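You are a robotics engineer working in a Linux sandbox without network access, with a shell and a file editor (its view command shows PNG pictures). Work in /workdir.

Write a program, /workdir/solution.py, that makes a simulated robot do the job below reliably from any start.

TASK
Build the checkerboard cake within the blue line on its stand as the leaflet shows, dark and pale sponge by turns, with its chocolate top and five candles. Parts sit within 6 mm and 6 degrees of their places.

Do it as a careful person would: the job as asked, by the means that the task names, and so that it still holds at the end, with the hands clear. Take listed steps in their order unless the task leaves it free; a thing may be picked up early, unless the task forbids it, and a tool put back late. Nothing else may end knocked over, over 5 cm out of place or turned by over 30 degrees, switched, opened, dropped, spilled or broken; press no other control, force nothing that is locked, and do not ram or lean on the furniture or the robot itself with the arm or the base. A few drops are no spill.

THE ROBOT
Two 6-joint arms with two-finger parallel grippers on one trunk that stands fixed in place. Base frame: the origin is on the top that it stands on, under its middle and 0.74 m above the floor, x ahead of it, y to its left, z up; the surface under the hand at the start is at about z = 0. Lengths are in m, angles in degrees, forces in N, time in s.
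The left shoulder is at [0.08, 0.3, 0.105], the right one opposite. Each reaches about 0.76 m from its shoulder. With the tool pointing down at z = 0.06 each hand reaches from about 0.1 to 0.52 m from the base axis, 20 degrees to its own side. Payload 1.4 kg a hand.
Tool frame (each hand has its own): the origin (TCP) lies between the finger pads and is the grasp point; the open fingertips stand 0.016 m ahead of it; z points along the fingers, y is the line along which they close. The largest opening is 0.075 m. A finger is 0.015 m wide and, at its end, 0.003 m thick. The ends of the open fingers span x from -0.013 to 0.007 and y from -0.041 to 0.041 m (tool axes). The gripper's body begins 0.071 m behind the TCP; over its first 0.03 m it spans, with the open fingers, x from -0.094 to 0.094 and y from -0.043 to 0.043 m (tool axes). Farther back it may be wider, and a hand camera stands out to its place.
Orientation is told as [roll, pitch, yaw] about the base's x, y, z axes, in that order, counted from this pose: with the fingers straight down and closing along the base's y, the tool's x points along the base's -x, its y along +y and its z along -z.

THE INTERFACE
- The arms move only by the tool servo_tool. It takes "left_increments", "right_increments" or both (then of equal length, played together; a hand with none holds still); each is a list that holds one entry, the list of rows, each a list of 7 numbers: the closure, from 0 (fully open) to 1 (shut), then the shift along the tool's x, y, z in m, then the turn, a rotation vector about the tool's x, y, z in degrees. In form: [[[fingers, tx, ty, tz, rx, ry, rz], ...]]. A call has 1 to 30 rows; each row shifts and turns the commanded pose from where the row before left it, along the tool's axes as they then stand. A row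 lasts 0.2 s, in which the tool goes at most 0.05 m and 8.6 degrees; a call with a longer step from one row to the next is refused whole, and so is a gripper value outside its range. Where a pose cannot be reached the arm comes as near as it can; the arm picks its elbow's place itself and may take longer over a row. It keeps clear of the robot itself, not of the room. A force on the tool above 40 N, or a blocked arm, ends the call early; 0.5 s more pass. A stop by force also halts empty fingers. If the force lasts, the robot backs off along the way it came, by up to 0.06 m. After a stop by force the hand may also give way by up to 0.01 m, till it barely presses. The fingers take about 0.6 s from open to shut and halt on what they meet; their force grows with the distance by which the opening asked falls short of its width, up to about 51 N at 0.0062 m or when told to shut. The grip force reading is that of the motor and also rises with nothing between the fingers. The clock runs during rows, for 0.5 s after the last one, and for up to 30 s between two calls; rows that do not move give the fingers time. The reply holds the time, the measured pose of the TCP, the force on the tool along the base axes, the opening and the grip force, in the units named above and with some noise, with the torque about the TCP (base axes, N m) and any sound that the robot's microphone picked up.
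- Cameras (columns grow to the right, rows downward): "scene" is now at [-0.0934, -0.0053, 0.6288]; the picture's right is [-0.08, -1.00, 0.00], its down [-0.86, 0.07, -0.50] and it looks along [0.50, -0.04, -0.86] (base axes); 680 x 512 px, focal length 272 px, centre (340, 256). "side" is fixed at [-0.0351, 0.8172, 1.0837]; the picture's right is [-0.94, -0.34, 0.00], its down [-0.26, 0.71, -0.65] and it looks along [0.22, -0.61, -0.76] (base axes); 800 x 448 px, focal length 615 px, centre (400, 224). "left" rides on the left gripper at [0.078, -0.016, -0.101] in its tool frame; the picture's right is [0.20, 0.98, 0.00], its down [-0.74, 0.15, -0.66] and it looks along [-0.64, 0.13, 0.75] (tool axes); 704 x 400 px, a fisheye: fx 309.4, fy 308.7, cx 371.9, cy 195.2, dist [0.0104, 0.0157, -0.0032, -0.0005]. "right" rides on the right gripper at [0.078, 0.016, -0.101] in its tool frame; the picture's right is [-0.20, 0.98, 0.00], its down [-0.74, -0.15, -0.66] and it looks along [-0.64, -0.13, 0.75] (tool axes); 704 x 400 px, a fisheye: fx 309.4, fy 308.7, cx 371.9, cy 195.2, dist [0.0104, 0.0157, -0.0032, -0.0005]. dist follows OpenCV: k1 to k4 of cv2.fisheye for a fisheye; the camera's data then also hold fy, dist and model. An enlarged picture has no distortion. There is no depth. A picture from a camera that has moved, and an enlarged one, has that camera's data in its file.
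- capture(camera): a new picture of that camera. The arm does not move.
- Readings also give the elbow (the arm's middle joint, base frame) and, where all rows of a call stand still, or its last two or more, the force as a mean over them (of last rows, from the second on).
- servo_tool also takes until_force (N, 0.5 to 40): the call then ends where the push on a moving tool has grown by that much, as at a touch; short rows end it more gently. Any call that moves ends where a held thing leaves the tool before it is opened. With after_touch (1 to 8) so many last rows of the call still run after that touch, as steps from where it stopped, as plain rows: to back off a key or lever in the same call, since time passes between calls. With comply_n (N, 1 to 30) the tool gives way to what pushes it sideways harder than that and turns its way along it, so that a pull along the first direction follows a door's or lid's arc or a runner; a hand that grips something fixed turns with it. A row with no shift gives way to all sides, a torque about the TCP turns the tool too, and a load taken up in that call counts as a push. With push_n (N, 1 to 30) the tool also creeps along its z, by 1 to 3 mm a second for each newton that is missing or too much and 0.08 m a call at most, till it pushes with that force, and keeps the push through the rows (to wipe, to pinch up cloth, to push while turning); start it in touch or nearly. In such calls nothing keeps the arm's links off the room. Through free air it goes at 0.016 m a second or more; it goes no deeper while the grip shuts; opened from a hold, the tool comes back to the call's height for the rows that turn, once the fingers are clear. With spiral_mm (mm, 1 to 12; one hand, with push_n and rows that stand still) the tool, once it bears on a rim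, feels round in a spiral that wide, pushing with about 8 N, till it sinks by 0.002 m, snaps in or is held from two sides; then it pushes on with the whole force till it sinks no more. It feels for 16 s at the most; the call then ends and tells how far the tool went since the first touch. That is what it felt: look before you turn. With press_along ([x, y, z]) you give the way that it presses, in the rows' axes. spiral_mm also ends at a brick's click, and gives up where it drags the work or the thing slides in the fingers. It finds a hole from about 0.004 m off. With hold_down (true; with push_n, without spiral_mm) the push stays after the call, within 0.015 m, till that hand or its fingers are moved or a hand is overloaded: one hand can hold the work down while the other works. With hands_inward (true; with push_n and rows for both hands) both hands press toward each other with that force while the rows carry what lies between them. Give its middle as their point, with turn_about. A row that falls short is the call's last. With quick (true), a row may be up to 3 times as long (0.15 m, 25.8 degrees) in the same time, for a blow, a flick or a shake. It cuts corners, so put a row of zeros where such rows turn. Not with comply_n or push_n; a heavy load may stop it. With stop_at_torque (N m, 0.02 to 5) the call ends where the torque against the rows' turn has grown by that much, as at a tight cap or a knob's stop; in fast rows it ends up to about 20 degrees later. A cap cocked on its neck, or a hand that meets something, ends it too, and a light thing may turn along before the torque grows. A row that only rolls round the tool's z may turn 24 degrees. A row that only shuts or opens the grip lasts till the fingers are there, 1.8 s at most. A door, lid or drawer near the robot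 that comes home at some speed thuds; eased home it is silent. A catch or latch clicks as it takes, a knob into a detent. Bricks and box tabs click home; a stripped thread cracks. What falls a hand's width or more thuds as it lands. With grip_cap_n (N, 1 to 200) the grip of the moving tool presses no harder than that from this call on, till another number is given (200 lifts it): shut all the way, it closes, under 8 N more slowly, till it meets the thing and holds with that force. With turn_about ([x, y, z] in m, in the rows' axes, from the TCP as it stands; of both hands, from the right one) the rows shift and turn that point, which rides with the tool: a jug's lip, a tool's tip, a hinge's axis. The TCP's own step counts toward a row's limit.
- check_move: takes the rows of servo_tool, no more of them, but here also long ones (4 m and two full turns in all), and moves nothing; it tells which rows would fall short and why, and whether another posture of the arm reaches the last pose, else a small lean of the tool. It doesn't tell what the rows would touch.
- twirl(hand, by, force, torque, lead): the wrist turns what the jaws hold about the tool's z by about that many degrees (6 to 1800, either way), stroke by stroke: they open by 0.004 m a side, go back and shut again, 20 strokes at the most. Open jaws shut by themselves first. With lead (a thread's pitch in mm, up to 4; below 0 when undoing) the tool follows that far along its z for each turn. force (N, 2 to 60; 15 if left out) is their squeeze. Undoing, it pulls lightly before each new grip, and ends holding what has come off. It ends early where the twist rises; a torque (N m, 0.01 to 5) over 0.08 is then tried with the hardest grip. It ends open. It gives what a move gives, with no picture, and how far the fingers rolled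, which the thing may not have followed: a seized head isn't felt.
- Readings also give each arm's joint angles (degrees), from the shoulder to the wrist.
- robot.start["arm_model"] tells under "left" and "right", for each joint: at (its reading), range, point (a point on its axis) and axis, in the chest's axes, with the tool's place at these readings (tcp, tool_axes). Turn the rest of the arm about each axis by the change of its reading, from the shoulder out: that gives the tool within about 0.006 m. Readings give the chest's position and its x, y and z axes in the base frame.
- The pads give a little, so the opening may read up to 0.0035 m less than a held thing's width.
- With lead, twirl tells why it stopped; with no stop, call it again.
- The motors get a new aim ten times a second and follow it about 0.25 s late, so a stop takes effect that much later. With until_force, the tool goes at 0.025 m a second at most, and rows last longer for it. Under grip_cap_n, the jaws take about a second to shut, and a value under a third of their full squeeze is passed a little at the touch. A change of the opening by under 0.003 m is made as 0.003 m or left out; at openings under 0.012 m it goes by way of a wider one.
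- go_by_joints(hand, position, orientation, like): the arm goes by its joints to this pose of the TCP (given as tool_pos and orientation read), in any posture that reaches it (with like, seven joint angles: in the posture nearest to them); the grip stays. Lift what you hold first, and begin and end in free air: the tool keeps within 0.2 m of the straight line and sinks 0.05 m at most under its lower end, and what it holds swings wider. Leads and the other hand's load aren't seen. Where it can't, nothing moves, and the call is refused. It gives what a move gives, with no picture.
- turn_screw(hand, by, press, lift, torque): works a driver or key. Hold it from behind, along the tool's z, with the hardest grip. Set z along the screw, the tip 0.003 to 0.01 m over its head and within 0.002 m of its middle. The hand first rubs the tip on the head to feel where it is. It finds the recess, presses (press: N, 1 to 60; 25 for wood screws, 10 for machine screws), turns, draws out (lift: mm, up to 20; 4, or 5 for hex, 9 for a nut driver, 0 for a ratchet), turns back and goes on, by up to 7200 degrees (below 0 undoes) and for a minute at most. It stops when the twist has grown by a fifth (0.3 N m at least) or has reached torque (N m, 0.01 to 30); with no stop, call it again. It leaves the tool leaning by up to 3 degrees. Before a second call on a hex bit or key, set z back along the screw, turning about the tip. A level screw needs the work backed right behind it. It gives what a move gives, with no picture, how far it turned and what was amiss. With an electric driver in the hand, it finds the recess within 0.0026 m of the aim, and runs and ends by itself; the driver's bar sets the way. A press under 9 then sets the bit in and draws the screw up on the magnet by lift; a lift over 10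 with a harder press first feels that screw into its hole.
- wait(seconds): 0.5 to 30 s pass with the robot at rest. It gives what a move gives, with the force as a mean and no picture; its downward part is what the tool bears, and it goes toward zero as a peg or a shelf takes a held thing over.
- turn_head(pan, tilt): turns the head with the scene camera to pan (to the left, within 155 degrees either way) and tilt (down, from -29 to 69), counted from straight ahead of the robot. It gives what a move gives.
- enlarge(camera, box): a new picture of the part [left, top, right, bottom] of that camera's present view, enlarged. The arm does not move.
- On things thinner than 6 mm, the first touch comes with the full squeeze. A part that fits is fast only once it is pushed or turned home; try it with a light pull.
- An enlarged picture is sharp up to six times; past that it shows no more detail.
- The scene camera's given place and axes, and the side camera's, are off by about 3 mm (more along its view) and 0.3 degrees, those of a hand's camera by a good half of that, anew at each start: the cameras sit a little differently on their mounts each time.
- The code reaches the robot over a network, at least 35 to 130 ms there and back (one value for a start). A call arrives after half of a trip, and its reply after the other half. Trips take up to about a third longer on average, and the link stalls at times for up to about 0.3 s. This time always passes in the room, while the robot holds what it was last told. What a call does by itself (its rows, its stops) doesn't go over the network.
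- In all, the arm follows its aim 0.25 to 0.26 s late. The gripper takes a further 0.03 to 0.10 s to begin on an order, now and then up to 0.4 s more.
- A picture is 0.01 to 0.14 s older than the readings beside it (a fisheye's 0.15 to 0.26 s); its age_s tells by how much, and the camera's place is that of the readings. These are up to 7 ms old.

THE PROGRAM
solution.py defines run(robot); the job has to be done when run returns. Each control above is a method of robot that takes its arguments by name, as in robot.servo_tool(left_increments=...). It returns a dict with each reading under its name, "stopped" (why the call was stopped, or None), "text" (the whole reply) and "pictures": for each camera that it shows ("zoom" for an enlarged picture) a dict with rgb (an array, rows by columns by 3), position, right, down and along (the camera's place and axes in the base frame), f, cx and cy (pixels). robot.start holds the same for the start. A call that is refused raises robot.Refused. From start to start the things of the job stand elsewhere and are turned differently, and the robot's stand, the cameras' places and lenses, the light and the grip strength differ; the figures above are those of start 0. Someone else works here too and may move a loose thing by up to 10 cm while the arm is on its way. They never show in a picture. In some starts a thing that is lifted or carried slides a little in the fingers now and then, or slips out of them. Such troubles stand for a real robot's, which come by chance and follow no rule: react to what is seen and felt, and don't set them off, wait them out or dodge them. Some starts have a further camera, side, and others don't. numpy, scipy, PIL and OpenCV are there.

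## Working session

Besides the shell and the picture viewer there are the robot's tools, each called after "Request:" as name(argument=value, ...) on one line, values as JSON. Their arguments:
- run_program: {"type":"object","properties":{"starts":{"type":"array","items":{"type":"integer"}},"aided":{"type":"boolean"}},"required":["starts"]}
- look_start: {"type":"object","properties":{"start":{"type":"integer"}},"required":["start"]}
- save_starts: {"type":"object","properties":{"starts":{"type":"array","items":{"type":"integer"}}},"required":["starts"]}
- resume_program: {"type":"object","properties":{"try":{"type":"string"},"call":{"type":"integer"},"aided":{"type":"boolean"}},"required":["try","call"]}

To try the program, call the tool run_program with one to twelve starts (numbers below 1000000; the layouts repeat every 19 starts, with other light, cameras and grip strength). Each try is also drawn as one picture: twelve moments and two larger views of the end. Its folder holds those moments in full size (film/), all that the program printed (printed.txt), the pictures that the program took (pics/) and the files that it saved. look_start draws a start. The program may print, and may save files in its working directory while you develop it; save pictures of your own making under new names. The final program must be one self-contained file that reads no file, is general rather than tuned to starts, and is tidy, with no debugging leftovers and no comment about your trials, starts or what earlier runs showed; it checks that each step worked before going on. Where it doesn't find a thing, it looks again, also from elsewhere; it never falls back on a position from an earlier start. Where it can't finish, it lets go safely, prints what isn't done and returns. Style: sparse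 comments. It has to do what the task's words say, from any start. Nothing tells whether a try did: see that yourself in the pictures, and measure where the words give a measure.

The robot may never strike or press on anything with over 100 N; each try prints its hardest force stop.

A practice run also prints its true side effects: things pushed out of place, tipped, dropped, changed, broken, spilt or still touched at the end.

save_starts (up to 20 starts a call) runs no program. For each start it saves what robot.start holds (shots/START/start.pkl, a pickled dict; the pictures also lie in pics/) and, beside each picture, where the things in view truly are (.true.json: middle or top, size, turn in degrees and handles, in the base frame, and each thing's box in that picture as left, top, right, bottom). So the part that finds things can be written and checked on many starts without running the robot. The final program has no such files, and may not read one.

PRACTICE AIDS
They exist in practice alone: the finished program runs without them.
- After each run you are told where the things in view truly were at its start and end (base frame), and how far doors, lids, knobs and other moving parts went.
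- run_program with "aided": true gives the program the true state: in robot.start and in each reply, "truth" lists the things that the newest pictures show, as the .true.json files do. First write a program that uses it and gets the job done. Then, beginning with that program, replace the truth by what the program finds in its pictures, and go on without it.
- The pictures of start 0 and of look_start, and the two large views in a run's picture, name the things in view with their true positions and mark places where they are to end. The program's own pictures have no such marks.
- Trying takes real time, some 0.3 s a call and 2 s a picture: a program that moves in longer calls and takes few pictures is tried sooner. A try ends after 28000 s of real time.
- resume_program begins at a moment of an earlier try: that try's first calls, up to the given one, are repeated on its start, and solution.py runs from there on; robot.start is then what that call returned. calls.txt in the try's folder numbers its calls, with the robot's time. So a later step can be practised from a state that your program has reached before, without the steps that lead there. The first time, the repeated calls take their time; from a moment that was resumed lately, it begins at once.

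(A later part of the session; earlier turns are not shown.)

```bash
cd /workdir && cat src/e_baker.py; cat dev/hooks.py dev/lib.py dev/x_layer.py dev/replay.py dev/m.py dev/brief.sh dev/sub.py
```

```text
# ---------------------------------------------------------------- the job

Hold = namedtuple('Hold', 'height ready width asked force free')
# Height of the pads over the part's foot; opening on the way in, on the part and as asked; force; opening to let go.
# Large rings are taken by the wall, small ones from inside, and rounds by their upper half, which stays above the ring.
HOLDS = {'large': Hold(0.0085, 0.043, 0.0233, 0., 6., 0.033), 'small': Hold(0.0105, 0.012, 0.030, 0.035, 200., 0.018),
         'round': Hold(0.0195, 0.066, 0.0468, 0., 4., 0.053), 'top': Hold(0.0125, 0.058, 0.0388, 0., 6., 0.048),
         'candle': Hold(0.052, 0.03, 0.0078, 0., 6., 0.02)}
LIFT = 0.04


class Baker(Table):
    def grips(self, kind):
        """Tool poses that hold this kind of part, in the part's axes, each with its cost."""
        for lean in range(0, 48, 4):
            for side in (np.mean(SPONGE[kind]) * np.array([1, -1]) if kind == 'large' else [0]):
                yield Pose([0, side, HOLDS[kind].height], attitude(0, lean)) * Pose(-PAD), ((lean - 12) / 14) ** 2

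    def approach(self, arm, pose, grip, spins, points, skip):
        """The best spin of the grip about the part at this pose, as (cost, spin), or None."""
        options = []
        for spin in spins:
            tool = pose.spun(spin) * grip
            if abs(wrap(heading(tool.axis - tool.R[:, 0]) - heading(pose.p - arm.foot))) < 110:
                joints = [arm.solve(tool, 3), arm.solve(tool.shifted(LIFT * pose.axis), 1.5)]
                if joints[0] is not None and joints[1] is not None:
                    options.append((((joints[0][4:] / [25, 60]) ** 2).sum() + ramp(joints[0][2], 60, 30), spin, tool))
        best = None
        for cost, spin, tool in sorted(options, key=lambda o: o[0]):
            if best and cost > best[0]:
                break
            cost += 8 * ramp(self.room(tool.shifted(0.01 * UP).at(points), *skip), 0.011, 0.002) ** 2
            if (not best or cost < best[0]) and self.room(tool.at(points), *skip) > 0.001:
                best = cost, spin
        return best

    def plan(self, thing, goal):
        """The easiest way to bring the thing to its goal, as (cost, arm, grip, spin at the pick, spin at the goal)."""
        hold, plans = HOLDS[thing.kind], []
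        for arm in self.arms:
            ready, free = arm.points(max(hold.ready, hold.width)), arm.points(max(hold.free, hold.width))
            for grip, cost in self.grips(thing.kind):
                spins = np.arange(-180, 180, 12)
                pick = self.approach(arm, thing.pose, grip, spins, ready, [thing])
                if pick and thing.kind == 'top':
                    spins = pick[1] + np.arange(5) * 72
                place = pick and self.approach(arm, goal, grip, spins, free, [thing])
                if place:
                    plans.append((cost + pick[0] + place[0] + (not arm.sightings), arm, grip, pick[1], place[1]))
        return min(plans, key=lambda plan: plan[0], default=None)

    def use(self, arm):
        for other in self.arms:
            if other is not arm:
                self.park(other)
        if not arm.sightings:
            self.calibrate(arm)

    def locate(self, view, thing, shift=0.008):
        """Measures a thing where it is expected."""
        tilt = 6. if thing.kind == 'small' else 0.7
        fit = Fit([view], [thing], self.others(thing), shift, tilt)
        note('  locate', thing, fit.quality, fit.count, (fit.pose.p - thing.pose.p) * 1e3, np.degrees(fit.pose.axis[:2]), fit.spread[:3] * 1e3, miss(fit.things[0]))  #dev
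        if fit.quality < 0.45 or fit.count < 25:
            raise Trouble(f'the {thing} is not where it was')
        thing.pose = fit.pose

    def check_hold(self, arm, view):
        """Measures how the thing sits in the fingers."""
        held = arm.held.put(arm.pose * arm.held.pose)
        jaws = arm.pose if held.kind in ('large', 'round') else None
        fit = Fit([view], [held], self.others(), 0.003, 2. if held.kind == 'round' else 4., jaws=jaws, squash=arm.squash)
        note('  held', fit.quality, fit.count, (fit.pose.p - held.pose.p) @ arm.pose.R * 1e3, np.degrees(fit.pose.axis[:2]), fit.spread[:3] * 1e3, arm.width * 1e3, getattr(fit, 'squash', 0), miss(fit.things[0]))  #dev
        if fit.quality < 0.35 or fit.count < 20:
            raise Trouble(f'the {held} is not seen in the hand')
        arm.held.pose, arm.squash = arm.pose.inverse() * fit.pose, fit.squash
        return fit.pose

    def pick(self, arm, thing, grip, spin):
        hold = HOLDS[thing.kind]
        arm.closure = 1 - hold.ready / OPEN
        self.travel(arm, arm.solve((thing.pose.spun(spin) * grip).shifted(LIFT * thing.pose.axis), -2))
        for height in (0.026, 0):
            self.locate(arm.look(), thing)
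            arm.settle((thing.pose.spun(spin) * grip).shifted(height * thing.pose.axis))
            note('  off', (arm.pose.p - arm.tool(arm.aim).p) * 1e3, arm.q - arm.aim, arm.slack)  #dev
        self.locate(arm.look(), thing)
        arm.fingers(hold.asked, hold.force)
        note('  gripped', arm.width * 1e3, Log.me.last[arm.side + '_grip_force'])  #dev
        self.loose.remove(thing)
        arm.held = thing.put(arm.pose.inverse() * thing.pose)
        arm.squash = min(arm.width / hold.width, 0.92) if thing.kind in ('large', 'round') else 1.
        arm.move(arm.tool(arm.aim).shifted(0.03 * thing.pose.axis))
        self.check_hold(arm, arm.look())

    def goal(self):
        """Where the next part belongs, how far above that it is let go, and how far above it is lined up."""
        index = len(self.cake) - 1
        kind, last = PARTS[index][0], self.cake[-1]
        if kind in ('small', 'round'):
            return Pose(last.pose.p), 0.015 if kind == 'round' else 0.001, LAYER + 0.008
        return Pose(self.stand.pose.p + index // 3 * LAYER * UP), 0., 0.01

    def check_cake(self, arm, view, fresh=False):
        """Measures where the cake is, and its newest part within it."""
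        held = [arm.held.put(squashed(arm.pose, arm.squash) * arm.pose * arm.held.pose)] if arm.held else []
        known = self.cake[:-1] if fresh else self.cake
        fit = Fit([view], known, held + self.cake[len(known):], 0.005, 0.5)
        note('  cake', fit.quality, fit.count, (fit.pose.p - self.stand.pose.p) * 1e3, np.degrees(fit.pose.axis[:2]), fit.spread[:3] * 1e3, miss(fit.things[0]))  #dev
        motion = fit.pose * self.stand.pose.inverse()
        for thing in self.cake:
            thing.pose = motion * thing.pose
        if len(self.cake) > 1:
            last = self.cake[-1]
            fit = Fit([view], [last], held + self.cake[:-1], 0.003, 0.5, (0.004, 0.002, 0.0015, 0.001))
            note('  last', fit.quality, fit.count, (fit.pose.p - last.pose.p) * 1e3, 'rel', (fit.pose.p - self.stand.pose.p) * 1e3, np.degrees(fit.pose.axis[:2]), fit.spread[:3] * 1e3, miss(fit.things[0]))  #dev
            last.pose = fit.pose

    def place(self, arm, grip, spin, offset=0 * UP):
        kind = arm.held.kind
        goal, drop, hover = self.goal()
        self.travel(arm, arm.solve((goal.spun(spin) * grip).shifted((hover + 0.008) * UP), -2))
        for attempt in range(6):
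            view = arm.look()
            held = self.check_hold(arm, view)
            self.check_cake(arm, view)
            goal = self.goal()[0].shifted(offset)
            error = held.p - goal.p - hover * UP
            note(' error', error * 1e3, angle(held.axis, self.stand.pose.axis))  #dev
            if norm(error[:2]) < 0.0008 and abs(error[2]) < 0.003 and angle(held.axis, self.stand.pose.axis) < 1.5:
                break
            R = goal.spun(72 * round(heading(held.R[:, 0]) / 72)).R if kind == 'top' else held.R
            arm.settle(Pose(goal.p + hover * UP, align(R[:, 2], self.stand.pose.axis) @ R) * arm.held.pose.inverse())
            note('  off', (arm.pose.p - arm.tool(arm.aim).p) * 1e3, arm.q - arm.aim, arm.slack)  #dev
        arm.move(arm.tool(arm.aim).shifted((goal.p[2] + drop - held.p[2]) * UP), 0.003)
        view = arm.look()
        held = self.check_hold(arm, view)
        self.check_cake(arm, view)
        note(' down', (held.p - self.goal()[0].p) * 1e3, angle(held.axis, UP), (arm.pose.p - arm.tool(arm.aim).p) * 1e3)  #dev
        arm.fingers(HOLDS[kind].free)
        self.cake.append(arm.held.put(Pose(np.r_[held.p[:2], goal.p[2]], align(held.axis, self.stand.pose.axis) @ held.R)))
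        arm.held = None
        arm.move(arm.tool(arm.aim).shifted(0.035 * UP))
        self.check_cake(arm, arm.look(), True)

    def add(self, offset=0 * UP):
        kind, tone = PARTS[len(self.cake) - 1]
        goal, drop, _ = self.goal()
        plans = [(self.plan(thing, goal.shifted(drop * UP)), thing) for thing in self.loose if (thing.kind, thing.tone) == (kind, tone)]
        (cost, arm, grip, spin, end), thing = min((p for p in plans if p[0]), key=lambda p: p[0][0])
        note('PLAN', thing, arm.side, cost, 'lean', angle(grip.axis, -UP), grip.p * 1e3, spin, end)  #dev
        self.use(arm)
        self.pick(arm, thing, grip, spin)
        self.place(arm, grip, end, offset)
import pickle, time
np.set_printoptions(precision=1, suppress=True, linewidth=200)
class Log:
    me = None
    def __init__(s, robot):
        s._r = robot; s.Refused = robot.Refused; s.start = robot.start; s.n = 0; s.pic = 0; s.truth = robot.start.get('truth'); Log.me = s
        s._f = open('log.pkl', 'wb'); s._t = open('notes.txt', 'w'); s._put('start', {}, robot.start); s.t0 = time.time()
    def _put(s, name, kw, r):
        q = {k: v for k, v in r.items() if k not in ('pictures', 'text')}
        q['pictures'] = {c: {k: v for k, v in p.items() if k != 'rgb'} for c, p in r.get('pictures', {}).items()}
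        s.pic += len(q['pictures']); s.last = r
        if r.get('truth'): s.truth = r['truth']
        if r.get('stopped') or 'sound' in r.get('text', '').lower() or 'hear' in r.get('text', '').lower():
            q['text'] = r.get('text'); note('TEXT', r.get('stopped'), [l for l in r['text'].splitlines() if 'sound' in l.lower() or 'hear' in l.lower()])
        pickle.dump((s.n, name, kw, q), s._f); s._f.flush()
    def __getattr__(s, name):
        def call(**kw):
            s.n += 1
            r = getattr(s._r, name)(**kw)
            s._put(name, kw, r)
            return r
        return call
def note(*a):
    s = Log.me
    if s: print(f'c{s.n} p{s.pic}', *[round(float(x), 2) if isinstance(x, (float, np.floating)) else x for x in a], file=s._t, flush=True)
def keep(tag, **kw):
    s = Log.me
    if s: pickle.dump((s.n, 'note:' + tag, dict(kw, pic=s.pic), {}), s._f); s._f.flush()
NAMES={'birthday candle':('candle',None),'cake stand':('stand',None),'chocolate cake top':('top',None),'chocolate sponge round':('round','dark'),'vanilla sponge round':('round','pale'),'large chocolate sponge ring':('large','dark'),'large vanilla sponge ring':('large','pale'),'small chocolate sponge ring':('small','dark'),'small vanilla sponge ring':('small','pale')}
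def true_of(t):
    s = Log.me
    if not s or not s.truth: return None
    T = s.truth['things'] if isinstance(s.truth, dict) else s.truth
    T = [x for x in T if NAMES.get(x['name']) == (t.kind, t.tone)]
    mid = t.pose.at([0, 0, {'stand': -.02, 'top': .012, 'candle': .035}.get(t.kind, .013)])
    return (min(T, key=lambda x: norm(x['centre'] - mid)), mid) if T else None
def miss(t):
    r = true_of(t)
    return '' if r is None else f"| true {np.array(r[0]['centre']) * 1e3} t{r[0].get('tilt')} miss {(r[1] - r[0]['centre']) * 1e3}"
import zlib
def pack(t): return (t.kind, t.tone, t.pose.p, t.pose.R)
def keep_fit(fit, views, things, others, shift, tilt, reaches, jaws, squash):
    if Log.me and len(reaches) < 7:
        keep('fit', views=[(v.number, v.gain, v.pose.p, v.pose.R, zlib.compress(v.free.tobytes(), 1)) for v in views], things=[pack(t) for t in things], others=[pack(t) for t in others], shift=shift, tilt=tilt, reaches=reaches, jaws=jaws and (jaws.p, jaws.R), squash=squash)
import glob, json, pickle, sys
exec("\n".join(open(f).read() for f in sorted(glob.glob("/workdir/src/[a-y]_*.py"))+["/workdir/dev/hooks.py"]))
np.set_printoptions(precision=2,suppress=True,linewidth=200)
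from mont import mont
def loadpic(f):
    if isinstance(f, tuple): f = glob.glob(f'/workdir/runs/{f[0]:03d}*/pics/{f[1]:03d}_*.png')[0]
    d = json.load(open(f[:-4] + '.json')); d['rgb'] = cv2.imread(f)[..., ::-1].copy(); return d
def draw(view, things, others=(), im=None, k=1):
    if im is None:
        im = view.rgb[..., ::-1].copy(); im[view.free == 0] = im[view.free == 0] // 2 + np.uint8([40, 0, 0])
        im = cv2.resize(im, None, fx=k, fy=k, interpolation=cv2.INTER_CUBIC)
    d = match(view, things, others, 0.001)
    uv = view.project(d[:, :3]); e = ((uv - d[:, 3:5]) * d[:, 5:7]).sum(1)
    for u, c, r in zip(uv, d[:, 7], e):
        cv2.circle(im, tuple(np.int32(np.round(((u + .5) * k - .5) * 16))), 14, (0, 255, 0) if c > .5 and abs(r) < 1 else (0, 0, 255), -1, cv2.LINE_AA, 4)
    return im
NAMES={'birthday candle':('candle',None),'cake stand':('stand',None),'chocolate cake top':('top',None),'chocolate sponge round':('round','dark'),'vanilla sponge round':('round','pale'),'large chocolate sponge ring':('large','dark'),'large vanilla sponge ring':('large','pale'),'small chocolate sponge ring':('small','dark'),'small vanilla sponge ring':('small','pale')}
def truth(s):
    th={}
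    for f in glob.glob(f'/workdir/shots/{s}/pics/*.true.json'):
        for t in json.load(open(f))['things']: th[(t['name'],tuple(t['centre']))]=t
    return list(th.values())
class Fake:
    Refused=Exception
    def __init__(s,n): s.start=pickle.load(open(f'/workdir/shots/{n%19}/start.pkl','rb'))
def load(d):
    out = []
    with open(rundir(d) + '/log.pkl', 'rb') as f:
        while True:
            try: out.append(pickle.load(f))
            except EOFError: return out
def rundir(d): return sorted(glob.glob(f'/workdir/runs/{d}') or glob.glob(f'/workdir/runs/{d}*'))[0]
def pics(d): return sorted(f for f in glob.glob(rundir(d)+'/pics/*.png'))
def run(robot):
    robot = Log(robot)
    b = Baker(robot)
    b.find_stand(); b.survey()
    while len(b.cake) < 11:
        try: b.add()
        except Trouble as e:
            note('TROUBLE', e); print(e)
            if any(a.held for a in b.arms): return
            for a in b.arms: a.play(a.steps([a.raised(a.aim, .2)], .02))
            b.survey()
from m import *
def unpack(t): return Thing(t[0],t[1],Pose(t[2],t[3]))
def fits_of(run):
    L=load(run); n0=len(L[0][3]['pictures']); files=[f for f in pics(run) if not f.split('/')[-1].startswith('000')]
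    for e in L:
        if e[1]=='note:fit':
            k=e[2]
            def views(k=k):
                out=[]
                for n,g,p,R,free in k['views']:
                    v=View(loadpic(files[n-1-n0]),g,Pose(p,R)); v.free=np.frombuffer(zlib.decompress(free),np.uint8).reshape(v.free.shape).copy(); out.append(v)
                return out
            yield k['views'][0][0],views,dict(things=[unpack(t) for t in k['things']],others=[unpack(t) for t in k['others']],shift=k['shift'],tilt=k['tilt'],reaches=k['reaches'],jaws=k['jaws'] and Pose(*k['jaws']),squash=k['squash'])
if __name__=='__main__':
    run,cols,zoom=sys.argv[1],int(sys.argv[2]),float(sys.argv[3]); want=list(map(int,sys.argv[4:])); ims={}
    for n,views,kw in fits_of(run):
        if n in want:
            V=views(); f=Fit(V,**kw); print(n,f.things[0],len(f.things),'q%.2f n%d'%(f.quality,f.count),(f.pose.p-kw['things'][0].pose.p)*1e3)
            sh=[t.put(squashed(kw['jaws'],getattr(f,'squash',1))*t.pose) for t in f.things] if kw['jaws'] else f.things
            for v,i in zip(V,range(9)): ims[n,i]=draw(v,sh,kw['others'],ims.get((n,i)),zoom)
    mont(list(ims.values()),cols,'../pics/a.png')
from lib import *
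# m.py RUN cols width k... : k counts the pictures as the notes do
def pic(run,k):
    return [f for f in pics(run) if not f.split('/')[-1].startswith('000')][k-1-len(load(run)[0][3]['pictures'])]
if __name__=='__main__':
    mont([pic(sys.argv[1],int(k)) for k in sys.argv[4:]],int(sys.argv[2]),'/workdir/pics/a.png',int(sys.argv[3]) or None)
#!/bin/bash
# brief.sh RUN : plans, last line-up error, landing, result
for d in /workdir/runs/$1*; do echo "== $d"; awk '/ error /{e=$0; n++; next} / down /{print e " (" n ")"; n=0; print; w=1; next} w&&/ last /{ k++; if ($0 ~ /rel/) l=$0; next} /PLAN|TROUBLE|TEXT/{ if(l) print l; l=""; w=0; print} END{print l}' $d/notes.txt | cut -c1-170; done
def sub(p,*pairs):
    p='/workdir/src/'+p if '/' not in p else p
    s=open(p).read()
    for a,b in zip(pairs[::2],pairs[1::2]):
        assert s.count(a)==1,(p,s.count(a),a); s=s.replace(a,b)
    open(p,'w').write(s)
def between(p,a,b,new):
    p='/workdir/src/'+p
    s=open(p).read(); i=s.index(a); j=s.index(b,i+1) if b else len(s)
    open(p,'w').write(s[:i]+new+s[j:])
```

```bash
cd /workdir && cut -c1-200 runs/012_start0/notes.txt | sed -n '20,140p'
```

```text
c17 p10   candle [245.5 -78.5  19. ] 0.0 | true [244. -80.  54.] t0 miss [1.5 1.5 0. ]
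c17 p10 PLAN dark large left 1.53 lean 20.0 [-2.8 60.4 19.2] 12 -24
c19 p11   learn dark large 0.97 183.99 [ 0.4 -6.4 -3.8] [0.6 1.9]
c19 p11   learn dark large 0.94 130.6 [ 2.3 -7.6  1.2] [0.7 2. ]
c21 p12   learn dark large 0.96 171.0 [ 0.5  0.9 -0.3] [0.2 0.1]
c23 p13   learn dark large 0.98 172.0 [0.2 2.7 1.4] [0.2 0.2]
c23 p13   learn dark large 0.96 169.25 [0.8 1.8 1.3] [0.  0.4]
c25 p14   learn dark large 0.99 169.0 [-0.1  0.6  1.1] [-0. -0.]
c27 p15   learn dark large 0.98 168.0 [-0.7  0.4  1. ] [0.3 0.4]
c27 p15   learn pale round 0.75 80.0 [ -4.2 -10.3   1. ] [-3.7 -2. ]
c29 p16   learn dark large 0.98 192.11 [-0.7  0.3  0.7] [ 0.2 -0. ]
c29 p16   learn dark large 0.99 172.0 [ 0.4 -0.4  1.2] [0.2 0.4]
c29 p16 calibrated left [-0.3  0.1 -0.6  0.2  1.8 -0.4 -2.7 -1.8  0.  -0.  -0.5 -0.7 -0.   0.   0. ]
c31 p17   locate dark large 0.95 150.39 [0.9 0.6 0.3] [ 0.1 -0. ] [0.2 0.1 0.1] | true [454. 290.  27.] t0 miss [-1.8  0.7  0.3]
c32 p17   off [-0.6 -0.4  0. ] [-0.   0.1 -0.2  0.4 -0.1 -0.1] [-0.   0.  -0.1  0.1 -0.  -0. ]
c33 p18   locate dark large 0.93 145.4 [ 0. -0. -0.] [ 0.2 -0.1] [0.1 0.1 0.1] | true [454. 290.  27.] t0 miss [-1.8  0.7  0.3]
c34 p18   off [ 0.2 -0.5  0.7] [-0.1 -0.1 -0.   0.   0.1  0.1] [-0.1  0.  -0.1  0.2  0.  -0. ]
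c35 p19   locate dark large 0.89 135.01 [ 0.1 -0.1 -0.1] [ 0.2 -0.1] [0.1 0.1 0.1] | true [454. 290.  27.] t0 miss [-1.7  0.6  0.2]
c38 p19   gripped 20.5 3.1
c40 p20   held 0.91 122.93 [ 1.7 -0.1  0.7] [ 1.3 -1. ] [0.4 0.3 0.3] 20.5 0.89 | true [449. 289.  48.] t1 miss [-1.5  0.6  0.4]
c42 p21   held 0.9 121.4 [ 0.1  0.  -0. ] [ 0.8 -1.6] [0.4 0.3 0.3] 20.5 0.88 | true [415. -65.  75.] t2 miss [-2.7 -0.2  3.5]
c42 p21   cake 0.87 30.52 [-1.9 -1.7  3.1] [0.  0.2] [0.3 0.3 0.7] | true [417. -70.  34.] t0 miss [-2.9 -0.2  3.1]
c42 p21  error [-2.   5.4 -1.5] 1.9
c43 p21   off [-1.7  3.1 -5.7] [ 0.1  0.4  0.4  0.4  0.2 -0.2] [-0.   0.2  0.1  0.3  0.1 -0.1]
c44 p22   held 0.82 111.0 [ 0.6 -0.3 -0.6] [ 0.7 -1. ] [0.4 0.3 0.3] 20.5 0.88 | true [414. -68.  70.] t1 miss [-2.5  0.9  4.1]
c44 p22   cake 0.91 32.89 [1.6 1.  0. ] [0.1 0.2] [0.2 0.2 0.6] | true [417. -70.  34.] t0 miss [-1.3  0.7  3.1]
c44 p22  error [-4.4  2.3 -6. ] 1.36
c45 p22   off [ 0.1  1.4 -1.9] [ 0.1  0.3 -0.1  0.2  0.2 -0. ] [ 0.   0.3  0.   0.4  0.1 -0.1]
c46 p23   held 0.9 121.46 [-0.5  0.2  0.3] [0.4 0.2] [0.4 0.3 0.3] 20.5 0.88 | true [419. -68.  74.] t1 miss [-2.7  0.4  3.7]
c46 p23   cake 0.83 30.0 [-0.8 -0.5 -0. ] [0.2 0.4] [0.3 0.2 0.5] | true [417. -70.  34.] t0 miss [-2.1  0.1  3.1]
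c46 p23  error [ 1.3  2.2 -2.3] 0.29
c47 p23   off [-0.9  1.3 -0.5] [ 0.  -0.3  0.7 -0.2  0.  -0.2] [ 0.   0.1  0.3  0.3  0.1 -0.2]
c48 p24   held 0.95 129.64 [ 0.3 -0.1  0.1] [ 0.1 -0.1] [0.4 0.3 0.3] 20.5 0.89 | true [416. -70.  76.] t1 miss [-2.1  1.2  3.6]
c48 p24   cake 0.97 34.0 [0.4 0.4 0.2] [0.2 0.4] [0.3 0.1 0.5] | true [417. -70.  34.] t0 miss [-1.7  0.5  3.2]
c48 p24  error [-1.4  0.6 -0.6] 0.51
c49 p24   off [-0.2 -0.  -0.6] [-0.1  0.1 -0.1  0.2  0.2 -0. ] [-0.   0.2  0.3  0.4  0.2 -0.2]
c50 p25   held 0.96 130.0 [-0.5  0.2  0.3] [0.3 0.5] [0.4 0.3 0.3] 20.5 0.88 | true [417. -70.  76.] t0 miss [-1.2  0.9  3.6]
c50 p25   cake 0.94 34.0 [-0.1  0.2 -0.2] [0.3 0.4] [0.3 0.1 0.4] | true [417. -70.  34.] t0 miss [-1.9  0.6  3.1]
c50 p25  error [ 0.5  0.  -0.4] 0.06
c52 p26   held 0.89 121.07 [ 0.7 -0.5 -0.9] [ 0.1 -0.1] [0.4 0.3 0.4] 20.5 0.89 | true [417. -70.  67.] t0 miss [-2.3  1.4  3.7]
c52 p26   cake 0.97 37.0 [0.6 0.3 0.1] [0.3 0.5] [0.3 0.1 0.5] | true [417. -70.  34.] t0 miss [-1.3  0.9  3.2]
c52 p26  down [-1.1  0.4  0.6] 0.12 [-0.1  0.7 -0.2]
c55 p27   cake 0.77 14.6 [-0.3  0.  -1.1] [0.3 0.5] [2.7 0.3 4.1] | true [417. -70.  34.] t0 miss [-1.6  0.9  2.1]
c55 p27   last 0.92 146.0 [ 0.9 -0.1  0.9] rel [-0.2  0.3  0.8] [0.3 0.7] [0.2 0.1 0.1] | true [417. -70.  67.] t0 miss [-1.6  1.5  2.9]
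c55 p27 PLAN pale small left 0.84 lean 24.0 [-3.6  0.  21. ] -36 -48
c57 p28   locate pale small 0.06 10.09 [8.8 2.7 4.5] [ 1.7 -0.8] [2.1 0.6 1.7] | true [322. 132.  27.] t0 miss [-24.3   1.3   4.5]
c57 p28 TROUBLE the pale small is not where it was
c62 p29 survey 0 4 85.48
c64 p30 survey 1 3 85.48
c66 p31 survey 2 0 33.85
c69 p32 survey 3 0 55.24
c72 p33 survey 4 0 85.48
c73 p33   dark round [ 309.5 -228.4   14. ] 0.0 | true [ 312. -230.   27.] t0 miss [-2.5  1.6  0. ]
c73 p33   dark round [ 476.4 -212.9   14. ] 0.0 | true [ 479. -214.   27.] t0 miss [-2.6  1.1 -0. ]
c73 p33   dark small [ 219.2 -329.    14. ] 0.0 | true [ 220. -331.   27.] t0 miss [-0.8  2.   0. ]
c73 p33   pale round [ 396.3 -251.8   14. ] 0.0 | true [ 397. -253.   27.] t0 miss [-0.7  1.2  0. ]
c73 p33   top [ 442.4 -399.5   14. ] 0.0 | true [ 442. -400.   26.] t0 miss [0.4 0.5 0. ]
c73 p33   dark large [451.3 126.2  14. ] 0.0 | true [452. 125.  27.] t0 miss [-0.7  1.2  0. ]
c73 p33   pale small [318.6 132.6  14. ] 0.0 | true [322. 132.  27.] t0 miss [-3.4  0.6 -0. ]
c73 p33   pale large [287.3 290.9  14. ] 0.0 | true [290. 290.  27.] t0 miss [-2.7  0.9 -0. ]
c73 p33   pale small [ 239.3 -473.5   14. ] 0.0 | true [ 241. -476.   27.] t0 miss [-1.7  2.5  0. ]
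c73 p33   candle [ 248.5 -168.9   19. ] 0.0 | true [ 244. -170.   54.] t0 miss [4.5 1.1 0. ]
c73 p33   candle [245.5  11.1  19. ] 0.0 | true [244.  10.  54.] t0 miss [1.5 1.1 0. ]
c73 p33   candle [247.  -78.9  19. ] 0.0 | true [244. -80.  54.] t0 miss [3.  1.1 0. ]
c73 p33   candle [ 245.5 -123.9   19. ] 0.0 | true [ 244. -125.   54.] t0 miss [1.5 1.1 0. ]
c73 p33   candle [251.5 -33.9  19. ] 0.0 | true [244. -35.  54.] t0 miss [7.5 1.1 0. ]
c73 p33 PLAN pale small left 0.86 lean 24.0 [-3.6  0.  21. ] -36 -48
c75 p34   locate pale small 0.76 134.81 [ 1.1 -0.7  1.5] [ 0.3 -0.1] [0.2 0.1 0.2] | true [322. 132.  27.] t0 miss [-2.2 -0.1  1.5]
c76 p34   off [ 2.1 -1.8  3.1] [ 0.1 -0.3 -0.3 -0.3 -0.4  0.1] [ 0.   0.1  0.1  0.3  0.1 -0.1]
c77 p35   locate pale small 0.73 124.99 [0.1 0.2 0.1] [0.4 0. ] [0.2 0.1 0.2] | true [322. 132.  27.] t0 miss [-2.1  0.2  1.6]
c78 p35   off [ 0.5 -1.   1.6] [ 0.1 -0.3 -0.  -0.1 -0.3  0.1] [ 0.1 -0.   0.1  0.2 -0.  -0.1]
c79 p36   locate pale small 0.81 93.66 [ 0.3 -0.1 -0.1] [ 0.5 -0. ] [0.2 0.1 0.1] | true [322. 132.  27.] t0 miss [-1.8  0.1  1.5]
c81 p36   gripped 31.0 0.0
c83 p37   held 0.99 110.0 [ 0.4 -0.6 -0.2] [1.2 0. ] [0.2 0.1 0.1] 31.0 1.0 | true [320. 133.  52.] t1 miss [-2.3  0.3  2.1]
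c85 p38   held 0.93 103.76 [ 0.3 -0.  -0. ] [ 1.2 -0.3] [0.2 0.1 0.1] 31.0 1.0 | true [415. -68. 105.] t1 miss [-2.1  1.8  3.8]
c85 p38   cake 0.84 98.22 [-0.5  0.1  0.2] [0.5 0.4] [0.1 0.1 0.2] | true [417. -70.  34.] t0 miss [-2.2  1.   2.3]
c85 p38   last 0.84 76.72 [ 0.  0. -0.] rel [-0.1  0.3  0.7] [0.5 0.6] [0.2 0.1 0.2] | true [417. -70.  67.] t0 miss [-2.   1.6  3. ]
c85 p38  error [-2.2  2.4  4.8] 0.97
c86 p38   off [-1.4  0.8 -3.8] [ 0.   0.   0.7 -0.2 -0.2  0. ] [ 0.1 -0.   0.4  0.1 -0.1 -0.1]
c87 p39   held 0.86 95.79 [ 0.2  0.  -0. ] [ 1.1 -0.1] [0.2 0.1 0.1] 31.0 1.0 | true [415. -70.  96.] t1 miss [-1.5  2.2  4.1]
c87 p39   cake 0.83 98.9 [0.8 0.5 0.3] [0.4 0.4] [0.1 0.1 0.2] | true [417. -70.  34.] t0 miss [-1.4  1.5  2.7]
c87 p39   last 0.81 74.36 [ 0.1  0.  -0. ] rel [-0.1  0.3  0.7] [0.3 0.6] [0.2 0.1 0.2] | true [417. -70.  67.] t0 miss [-1.2  2.1  3.4]
c87 p39  error [-2.4  0.3 -4.2] 0.85
c88 p39   off [-0.2  0.3 -1.3] [ 0.   0.1  0.1 -0.  -0.   0. ] [ 0.1  0.   0.5  0.1 -0.1 -0.1]
c89 p40   held 0.93 103.05 [ 0. -0.  0.] [0.7 0.4] [0.2 0.1 0.1] 31.4 1.0 | true [417. -70.  99.] t0 miss [-1.5  2.4  3.9]
c89 p40   cake 0.82 95.22 [-0.3 -0.2 -0.4] [0.5 0.4] [0.1 0.1 0.2] | true [417. -70.  34.] t0 miss [-1.7  1.3  2.2]
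c89 p40   last 0.81 74.21 [ 0.  0. -0.] rel [-0.   0.3  0.7] [0.4 0.6] [0.2 0.1 0.2] | true [417. -70.  67.] t0 miss [-1.5  1.9  3. ]
c89 p40  error [-0.1  0.5 -1.1] 0.17
c91 p41   held 0.74 50.79 [ 0.  0. -0.] [0.8 0.1] [0.3 0.2 0.2] 31.4 1.0 | true [417. -70.  68.] t1 miss [-1.7  2.2  3.3]
c91 p41   cake 0.85 133.0 [ 0.4 -0.3  0.4] [0.5 0.3] [0.1 0.1 0.1] | true [417. -70.  34.] t0 miss [-1.3  1.1  2.6]
c91 p41   last 0.82 93.0 [ 0.  0. -0.] rel [-0.   0.3  0.7] [0.3 0.6] [0.1 0.1 0.1] | true [417. -70.  67.] t0 miss [-1.1  1.7  3.3]
c91 p41  down [-0.7  0.6  1. ] 0.77 [-0.4  0.  -1.1]
c94 p42   cake 0.84 105.37 [ 0.   0.1 -0.3] [1.  0.1] [0.1 0.1 0.1] | true [417. -70.  34.] t0 miss [-1.5  1.2  2.3]
c94 p42   last 0.86 119.51 [-0.4  0.3  1.1] rel [-1.2  1.2  1.4] [0.5 0.4] [0.3 0.2 0.2] | true [417. -70.  67.] t0 miss [-2.2  2.6  3.7]
c94 p42 PLAN dark round right 1.0 lean 12.0 [-1.3  0.  30.5] 12 36
c97 p43   learn top 0.97 219.11 [11.4 -5.3  6.2] [-3.6  0.1]
c99 p44   learn dark round 1.0 106.0 [ 3. -2.  1.] [-1.1  0.3]
c99 p44   learn top 0.94 208.65 [-3.3 -1.  -0. ] [-0.5  0.1]
c101 p45   learn dark round 1.0 94.0 [-2.9 10.9 -3. ] [-1.  -0.9]
c103 p46   learn dark large 0.95 98.92 [-6.3  5.6  2.9] [-0.7 -0.8]
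c105 p47   learn stand 0.93 69.66 [-3.4  2.8 -3.7] [ 0.2 -0.6]
c105 p47   learn dark large 0.97 162.21 [-1.8  3.5  1.7] [-0.5 -0.6]
c107 p48   learn dark large 0.97 167.62 [-1.1  0.3  0.7] [-0.1 -0.2]
c107 p48   learn pale large 0.92 74.48 [ 2.3 -1.2  3.5] [-0.1 -0.1]
c107 p48 calibrated right [ 0.2  0.4  0.2  3.7 -0.8  2.1 14.4  2.7  1.   0.3  0.7  0.7 -0.1 -0.  -0. ]
c109 p49   locate dark round 1.0 106.0 [0.  0.6 0.5] [-0.   0.3] [0.3 0.1 0.3] | true [ 479. -214.   27.] t0 miss [-2.6  1.7  0.5]
c110 p49   off [ 0.6  0.4 -1.7] [-0.   0.2  0.1 -0.3  0.1  0.1] [-0.   0.1  0.  -0.1  0.1  0. ]
c111 p50   locate dark round 1.0 106.0 [-0.2 -0.2  0.1] [0.1 0.4] [0.3 0.1 0.3] | true [ 479. -214.   27.] t0 miss [-2.8  1.5  0.6]
c112 p50   off [0.4 0.7 1.7] [ 0.  -0.1 -0.2  0.2  0.1 -0.2] [ 0.   0.  -0.1 -0.1  0.1 -0.1]
c113 p51   locate dark round 0.92 98.0 [-0.3  0.1 -0. ] [-0.1  0.4] [0.3 0.1 0.3] | true [ 479. -214.   27.] t0 miss [-3.1  1.6  0.5]
c115 p51   gripped 40.6 2.5
c117 p52   held 1.0 78.0 [-0.5  2.6  0.2] [0.8 0.2] [1.  0.2 0.8] 40.6 0.88 | true [ 479. -212.   52.] t0 miss [-3.2  1.9  1.1]
c119 p53   held 0.95 73.86 [0.1 0.  0. ] [1.4 0.5] [1.  0.2 0.8] 40.6 0.88 | true [418. -71. 110.] t1 miss [-3.3  2.5  1. ]
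c119 p53   cake 0.58 128.03 [-0.9  1.3 -2.6] [ 0.6 -0.4] [0.2 0.1 0.2] | true [417. -70.  34.] t0 miss [-2.3  2.7 -0.3]
c119 p53   last 0.82 85.25 [-0.2 -0.7  0.2] rel [-1.4  0.5  1.6] [-0.2 -0.2] [0.2 0.2 0.3] | true [417. -70.  67.] t0 miss [-3.5  3.1  1.3]
c119 p53  error [ 0.8 -1.7  8.7] 1.1
c120 p53   off [-0.2  0.7 -0.3] [ 0.1  0.   0.  -0.1 -0.1 -0. ] [ 0.1  0.1 -0.  -0.1  0.  -0.1]
c121 p54   held 0.74 56.76 [ 0.4  0.  -1.3] [ 0.1 -0.1] [1.1 0.3 0.9] 40.6 0.87 | true [416. -69. 101.] t0 miss [-3.6  2.1  2.1]
c121 p54   cake 0.72 162.93 [-0.1 -0.3  0.1] [ 0.7 -0.3] [0.1 0.1 0.2] | true [417. -70.  34.] t0 miss [-2.4  2.4 -0.2]
c121 p54   last 0.7 66.2 [ 0.1 -0.2 -0.3] rel [-1.3  0.3  1.3] [-0.3 -0.3] [0.2 0.2 0.3] | true [417. -70.  67.] t0 miss [-3.5  2.6  1.2]
c121 p54  error [-1.2  0.5  1. ] 0.6
```

```bash
cd /workdir && cut -c1-200 runs/012_start0/notes.txt | sed -n '141,185p'; cd dev && python3 replay.py 012_start0 2 1.3 53 54 55 58
```

```text
c122 p54   off [-0.9  0.2 -1.9] [ 0.1  0.1  0.3 -0.1 -0.  -0. ] [ 0.1  0.1  0.1 -0.1  0.  -0.1]
c123 p55   held 0.74 56.0 [ 1.6  0.7 -5. ] [-0.6 -0.9] [1.1 0.3 0.8] 40.6 0.85 | true [416. -69.  98.] t1 miss [-6.3  0.2  6.9]
c123 p55   cake 0.78 174.36 [ 0.1 -0.5  0.3] [ 0.7 -0.1] [0.1 0.1 0.1] | true [417. -70.  34.] t0 miss [-2.3  1.8  0.1]
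c123 p55   last 0.85 79.06 [ 0.2 -0.  -0.2] rel [-1.1  0.3  1.1] [-0.6 -0.2] [0.2 0.2 0.3] | true [417. -70.  67.] t0 miss [-3.3  2.1  1.3]
c123 p55  error [-4.  -0.7  2.6] 1.54
c124 p55   off [ 0.8 -0.1 -0.9] [-0.1  0.3 -0.2  0.1  0.1  0.1] [ 0.1  0.2 -0.  -0.1  0.  -0. ]
c125 p56   held 0.73 55.0 [ 1.2  0.4 -3.7] [-0.4 -0.1] [1.  0.3 0.8] 40.6 0.85 | true [421. -69.  95.] t2 miss [-8.6 -0.2  9.7]
c125 p56   cake 0.78 170.79 [-0.1  0.3 -0. ] [ 0.8 -0. ] [0.1 0.1 0.1] | true [417. -70.  34.] t0 miss [-2.5  2.   0.1]
c125 p56   last 0.78 77.0 [ 0.2 -0.  -0.2] rel [-0.9  0.3  1. ] [-0.5 -0.1] [0.2 0.2 0.2] | true [417. -70.  67.] t0 miss [-3.2  2.3  1.1]
c125 p56  error [-1.4 -1.5  2.6] 1.21
c126 p56   off [-0.4 -0.1  0.8] [ 0.   0.1 -0.4  0.4 -0.1 -0.1] [ 0.1  0.2 -0.2  0.1  0.  -0.1]
c127 p57   held 0.73 55.57 [ 0.8  0.6 -3. ] [-0.1 -0.3] [1.  0.3 0.8] 40.6 0.82 | true [422. -67.  93.] t3 miss [-10.3  -1.2  12.7]
c127 p57   cake 0.72 157.24 [0.4 0.1 0.1] [1.1 0.3] [0.1 0.1 0.1] | true [417. -70.  34.] t0 miss [-2.1  2.   0.2]
c127 p57   last 0.77 75.57 [ 0.2  0.  -0. ] rel [-0.8  0.3  0.9] [-0.3  0.3] [0.2 0.2 0.2] | true [417. -69.  67.] t0 miss [-2.6  1.5  1.1]
c127 p57  error [-2.8 -0.6  3.6] 1.29
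c128 p57   off [-0.3  0.8  2.4] [ 0.1  0.  -0.6  0.5  0.1  0.1] [ 0.1  0.3 -0.4  0.3  0.  -0.1]
c129 p58   held 0.7 53.0 [-0.4  0.4 -0.8] [0.3 0.3] [1.  0.3 0.8] 40.6 0.8 | true [424. -66.  91.] t7 miss [-10.   -0.7  14.5]
c129 p58   cake 0.66 143.51 [ 0.2 -0.4  0.2] [1.  0.2] [0.1 0.1 0.1] | true [417. -70.  34.] t0 miss [-1.9  1.7  0.4]
c129 p58   last 0.79 82.25 [ 0.  -0.  -0.1] rel [-0.7  0.3  0.8] [-0.8  0.3] [0.2 0.2 0.2] | true [417. -69.  67.] t0 miss [-2.5  1.1  1.1]
c129 p58  error [-0.7  1.2  3.3] 0.62
c130 p58   off [-0.2 -0.4 -0.1] [ 0.1  0.1 -0.1  0.2 -0.2  0.1] [ 0.2  0.3 -0.5  0.3 -0.  -0. ]
c132 p59   held 0.75 35.37 [-0.2 -1.5 -0.1] [0.5 0.1] [1.9 0.3 1.5] 37.1 0.7 | true [422. -69.  78.] t42 miss [-10.9  -2.8   9.6]
c132 p59   cake 0.49 106.46 [ 0.5  0.1 -0.7] [0.2 0.3] [0.1 0.1 0.1] | true [417. -70.  34.] t0 miss [-1.1  1.7 -0.3]
c132 p59   last 0.79 66.65 [2.7 0.1 0.5] rel [2.  0.4 1.3] [-1.2  0.4] [0.2 0.2 0.2] | true [420. -69.  67.] t1 miss [-2.3  1.4  0.6]
c132 p59  down [-7.  -4.1 19.6] 0.48 [-4.7 -2.8  7.6]
c136 p60   cake 0.45 90.04 [2.1 0.2 1. ] [-0.3  0.6] [0.1 0.1 0.2] | true [417. -70.  34.] t0 miss [1.2 1.9 0.9]
c136 p60   last 0.0 0.0 [0.  1.2 0.6] rel [-4.9 -2.4  2. ] [-0.3  0.6] [2.9 2.5 2.8] | true [425. -67. 103.] t44 miss [-11.9  -3.3 -34. ]
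c136 p60 PLAN pale large left 0.84 lean 20.0 [-2.8 60.4 19.2] 12 -12
c139 p61   locate pale large 0.88 139.31 [ 0.4 -0.9  1. ] [0.2 0.2] [0.2 0.1 0.2] | true [290. 290.  27.] t0 miss [-2.2  0.   1. ]
c140 p61   off [2.  0.6 2.8] [-0.1  0.  -0.6  0.3  0.2  0.1] [ 0.   0.   0.2  0.2 -0.  -0. ]
c141 p62   locate pale large 0.91 142.07 [-0.4 -0.3  0.2] [0.4 0.1] [0.2 0.1 0.1] | true [290. 290.  27.] t0 miss [-2.6 -0.3  1.1]
c142 p62   off [1.7 1.5 1.9] [ 0.3  0.  -0.4  0.1 -0.2 -0.3] [ 0.2  0.1  0.1  0.3 -0.1 -0.2]
c143 p63   locate pale large 0.86 131.47 [ 0.7  0.2 -0. ] [0.5 0. ] [0.1 0.1 0.1] | true [290. 290.  27.] t0 miss [-1.9 -0.   1.1]
c145 p63   gripped 20.2 2.8
c147 p64   held 0.95 127.71 [-0.5  0.1  0.3] [ 1.3 -0.1] [0.4 0.3 0.3] 20.2 0.89 | true [288. 290.  52.] t1 miss [-2.4 -0.2  1.6]
c150 p65   held 0.94 127.42 [ 0.5 -0.  -0.1] [ 0.9 -1.5] [0.4 0.3 0.3] 20.5 0.87 | true [418. -66. 101.] t3 miss [-3.2  0.   4.3]
c150 p65   cake 0.2 28.08 [-3.7 -2.2  2.6] [-0.4  0.6] [0.3 0.1 0.6] | true [417. -70.  34.] t0 miss [-2.5 -0.4  4.5]
c150 p65   last 0.0 0.0 [ 0. -0.  0.] rel [-4.5 -2.4  1.9] [-0.3  0.4] [3. 3. 3.] | true [ 312. -230.   27.] t0 miss [ 97.8 157.5  40.7]
c150 p65  error [ 0.3  4.5 -0.9] 2.54
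c151 p65   off [-1.4  1.2 -5.5] [-0.1  0.6  0.2  0.3  0.3  0. ] [ 0.1  0.3  0.1  0.4  0.  -0.1]
c152 p66   held 0.94 127.16 [ 0.2 -0.   0.2] [ 0.  -0.4] [0.4 0.3 0.3] 20.2 0.87 | true [415. -69.  95.] t1 miss [-2.7  0.1  5. ]
c152 p66   cake 0.16 24.52 [-6.3  0.1  3.1] [-0.4  0.5] [0.8 0.2 0.9] | true [417. -70.  34.] t0 miss [-8.8 -0.2 11.9]
c152 p66   last 0.0 0.0 [ 0. -0.  0.] rel [-2.8 -2.4  1.2] [-0.   0.1] [3. 3. 3.] | true [ 312. -230.   27.] t0 miss [ 93.2 157.5  35.5]
c152 p66  error [ 4.3  1.2 -9.4] 1.25
c153 p66   off [0.  1.  0.2] [ 0.1  0.2 -0.5  0.6  0.  -0.1] [ 0.1  0.4 -0.1  0.6  0.  -0.2]
53 dark round 1 q0.95 n73 [-0.09 -0.01 -0.02]
53 stand 3 q0.58 n128 [-0.95  1.32 -2.6 ]
53 pale small 1 q0.82 n85 [-0.18 -0.68  0.19]
54 dark round 1 q0.74 n56 [-0.57 -0.36  1.14]
54 stand 3 q0.72 n162 [-0.05 -0.28  0.11]
54 pale small 1 q0.70 n66 [ 0.12 -0.21 -0.27]
55 dark round 1 q0.74 n56 [-2.48 -0.99  4.56]
55 stand 3 q0.78 n174 [ 0.05 -0.55  0.34]
55 pale small 1 q0.85 n79 [ 0.17 -0.01 -0.21]
58 dark round 1 q0.70 n53 [0.   0.42 0.84]
58 stand 3 q0.66 n143 [ 0.17 -0.39  0.2 ]
58 pale small 1 q0.79 n82 [ 0.04 -0.04 -0.14]
```

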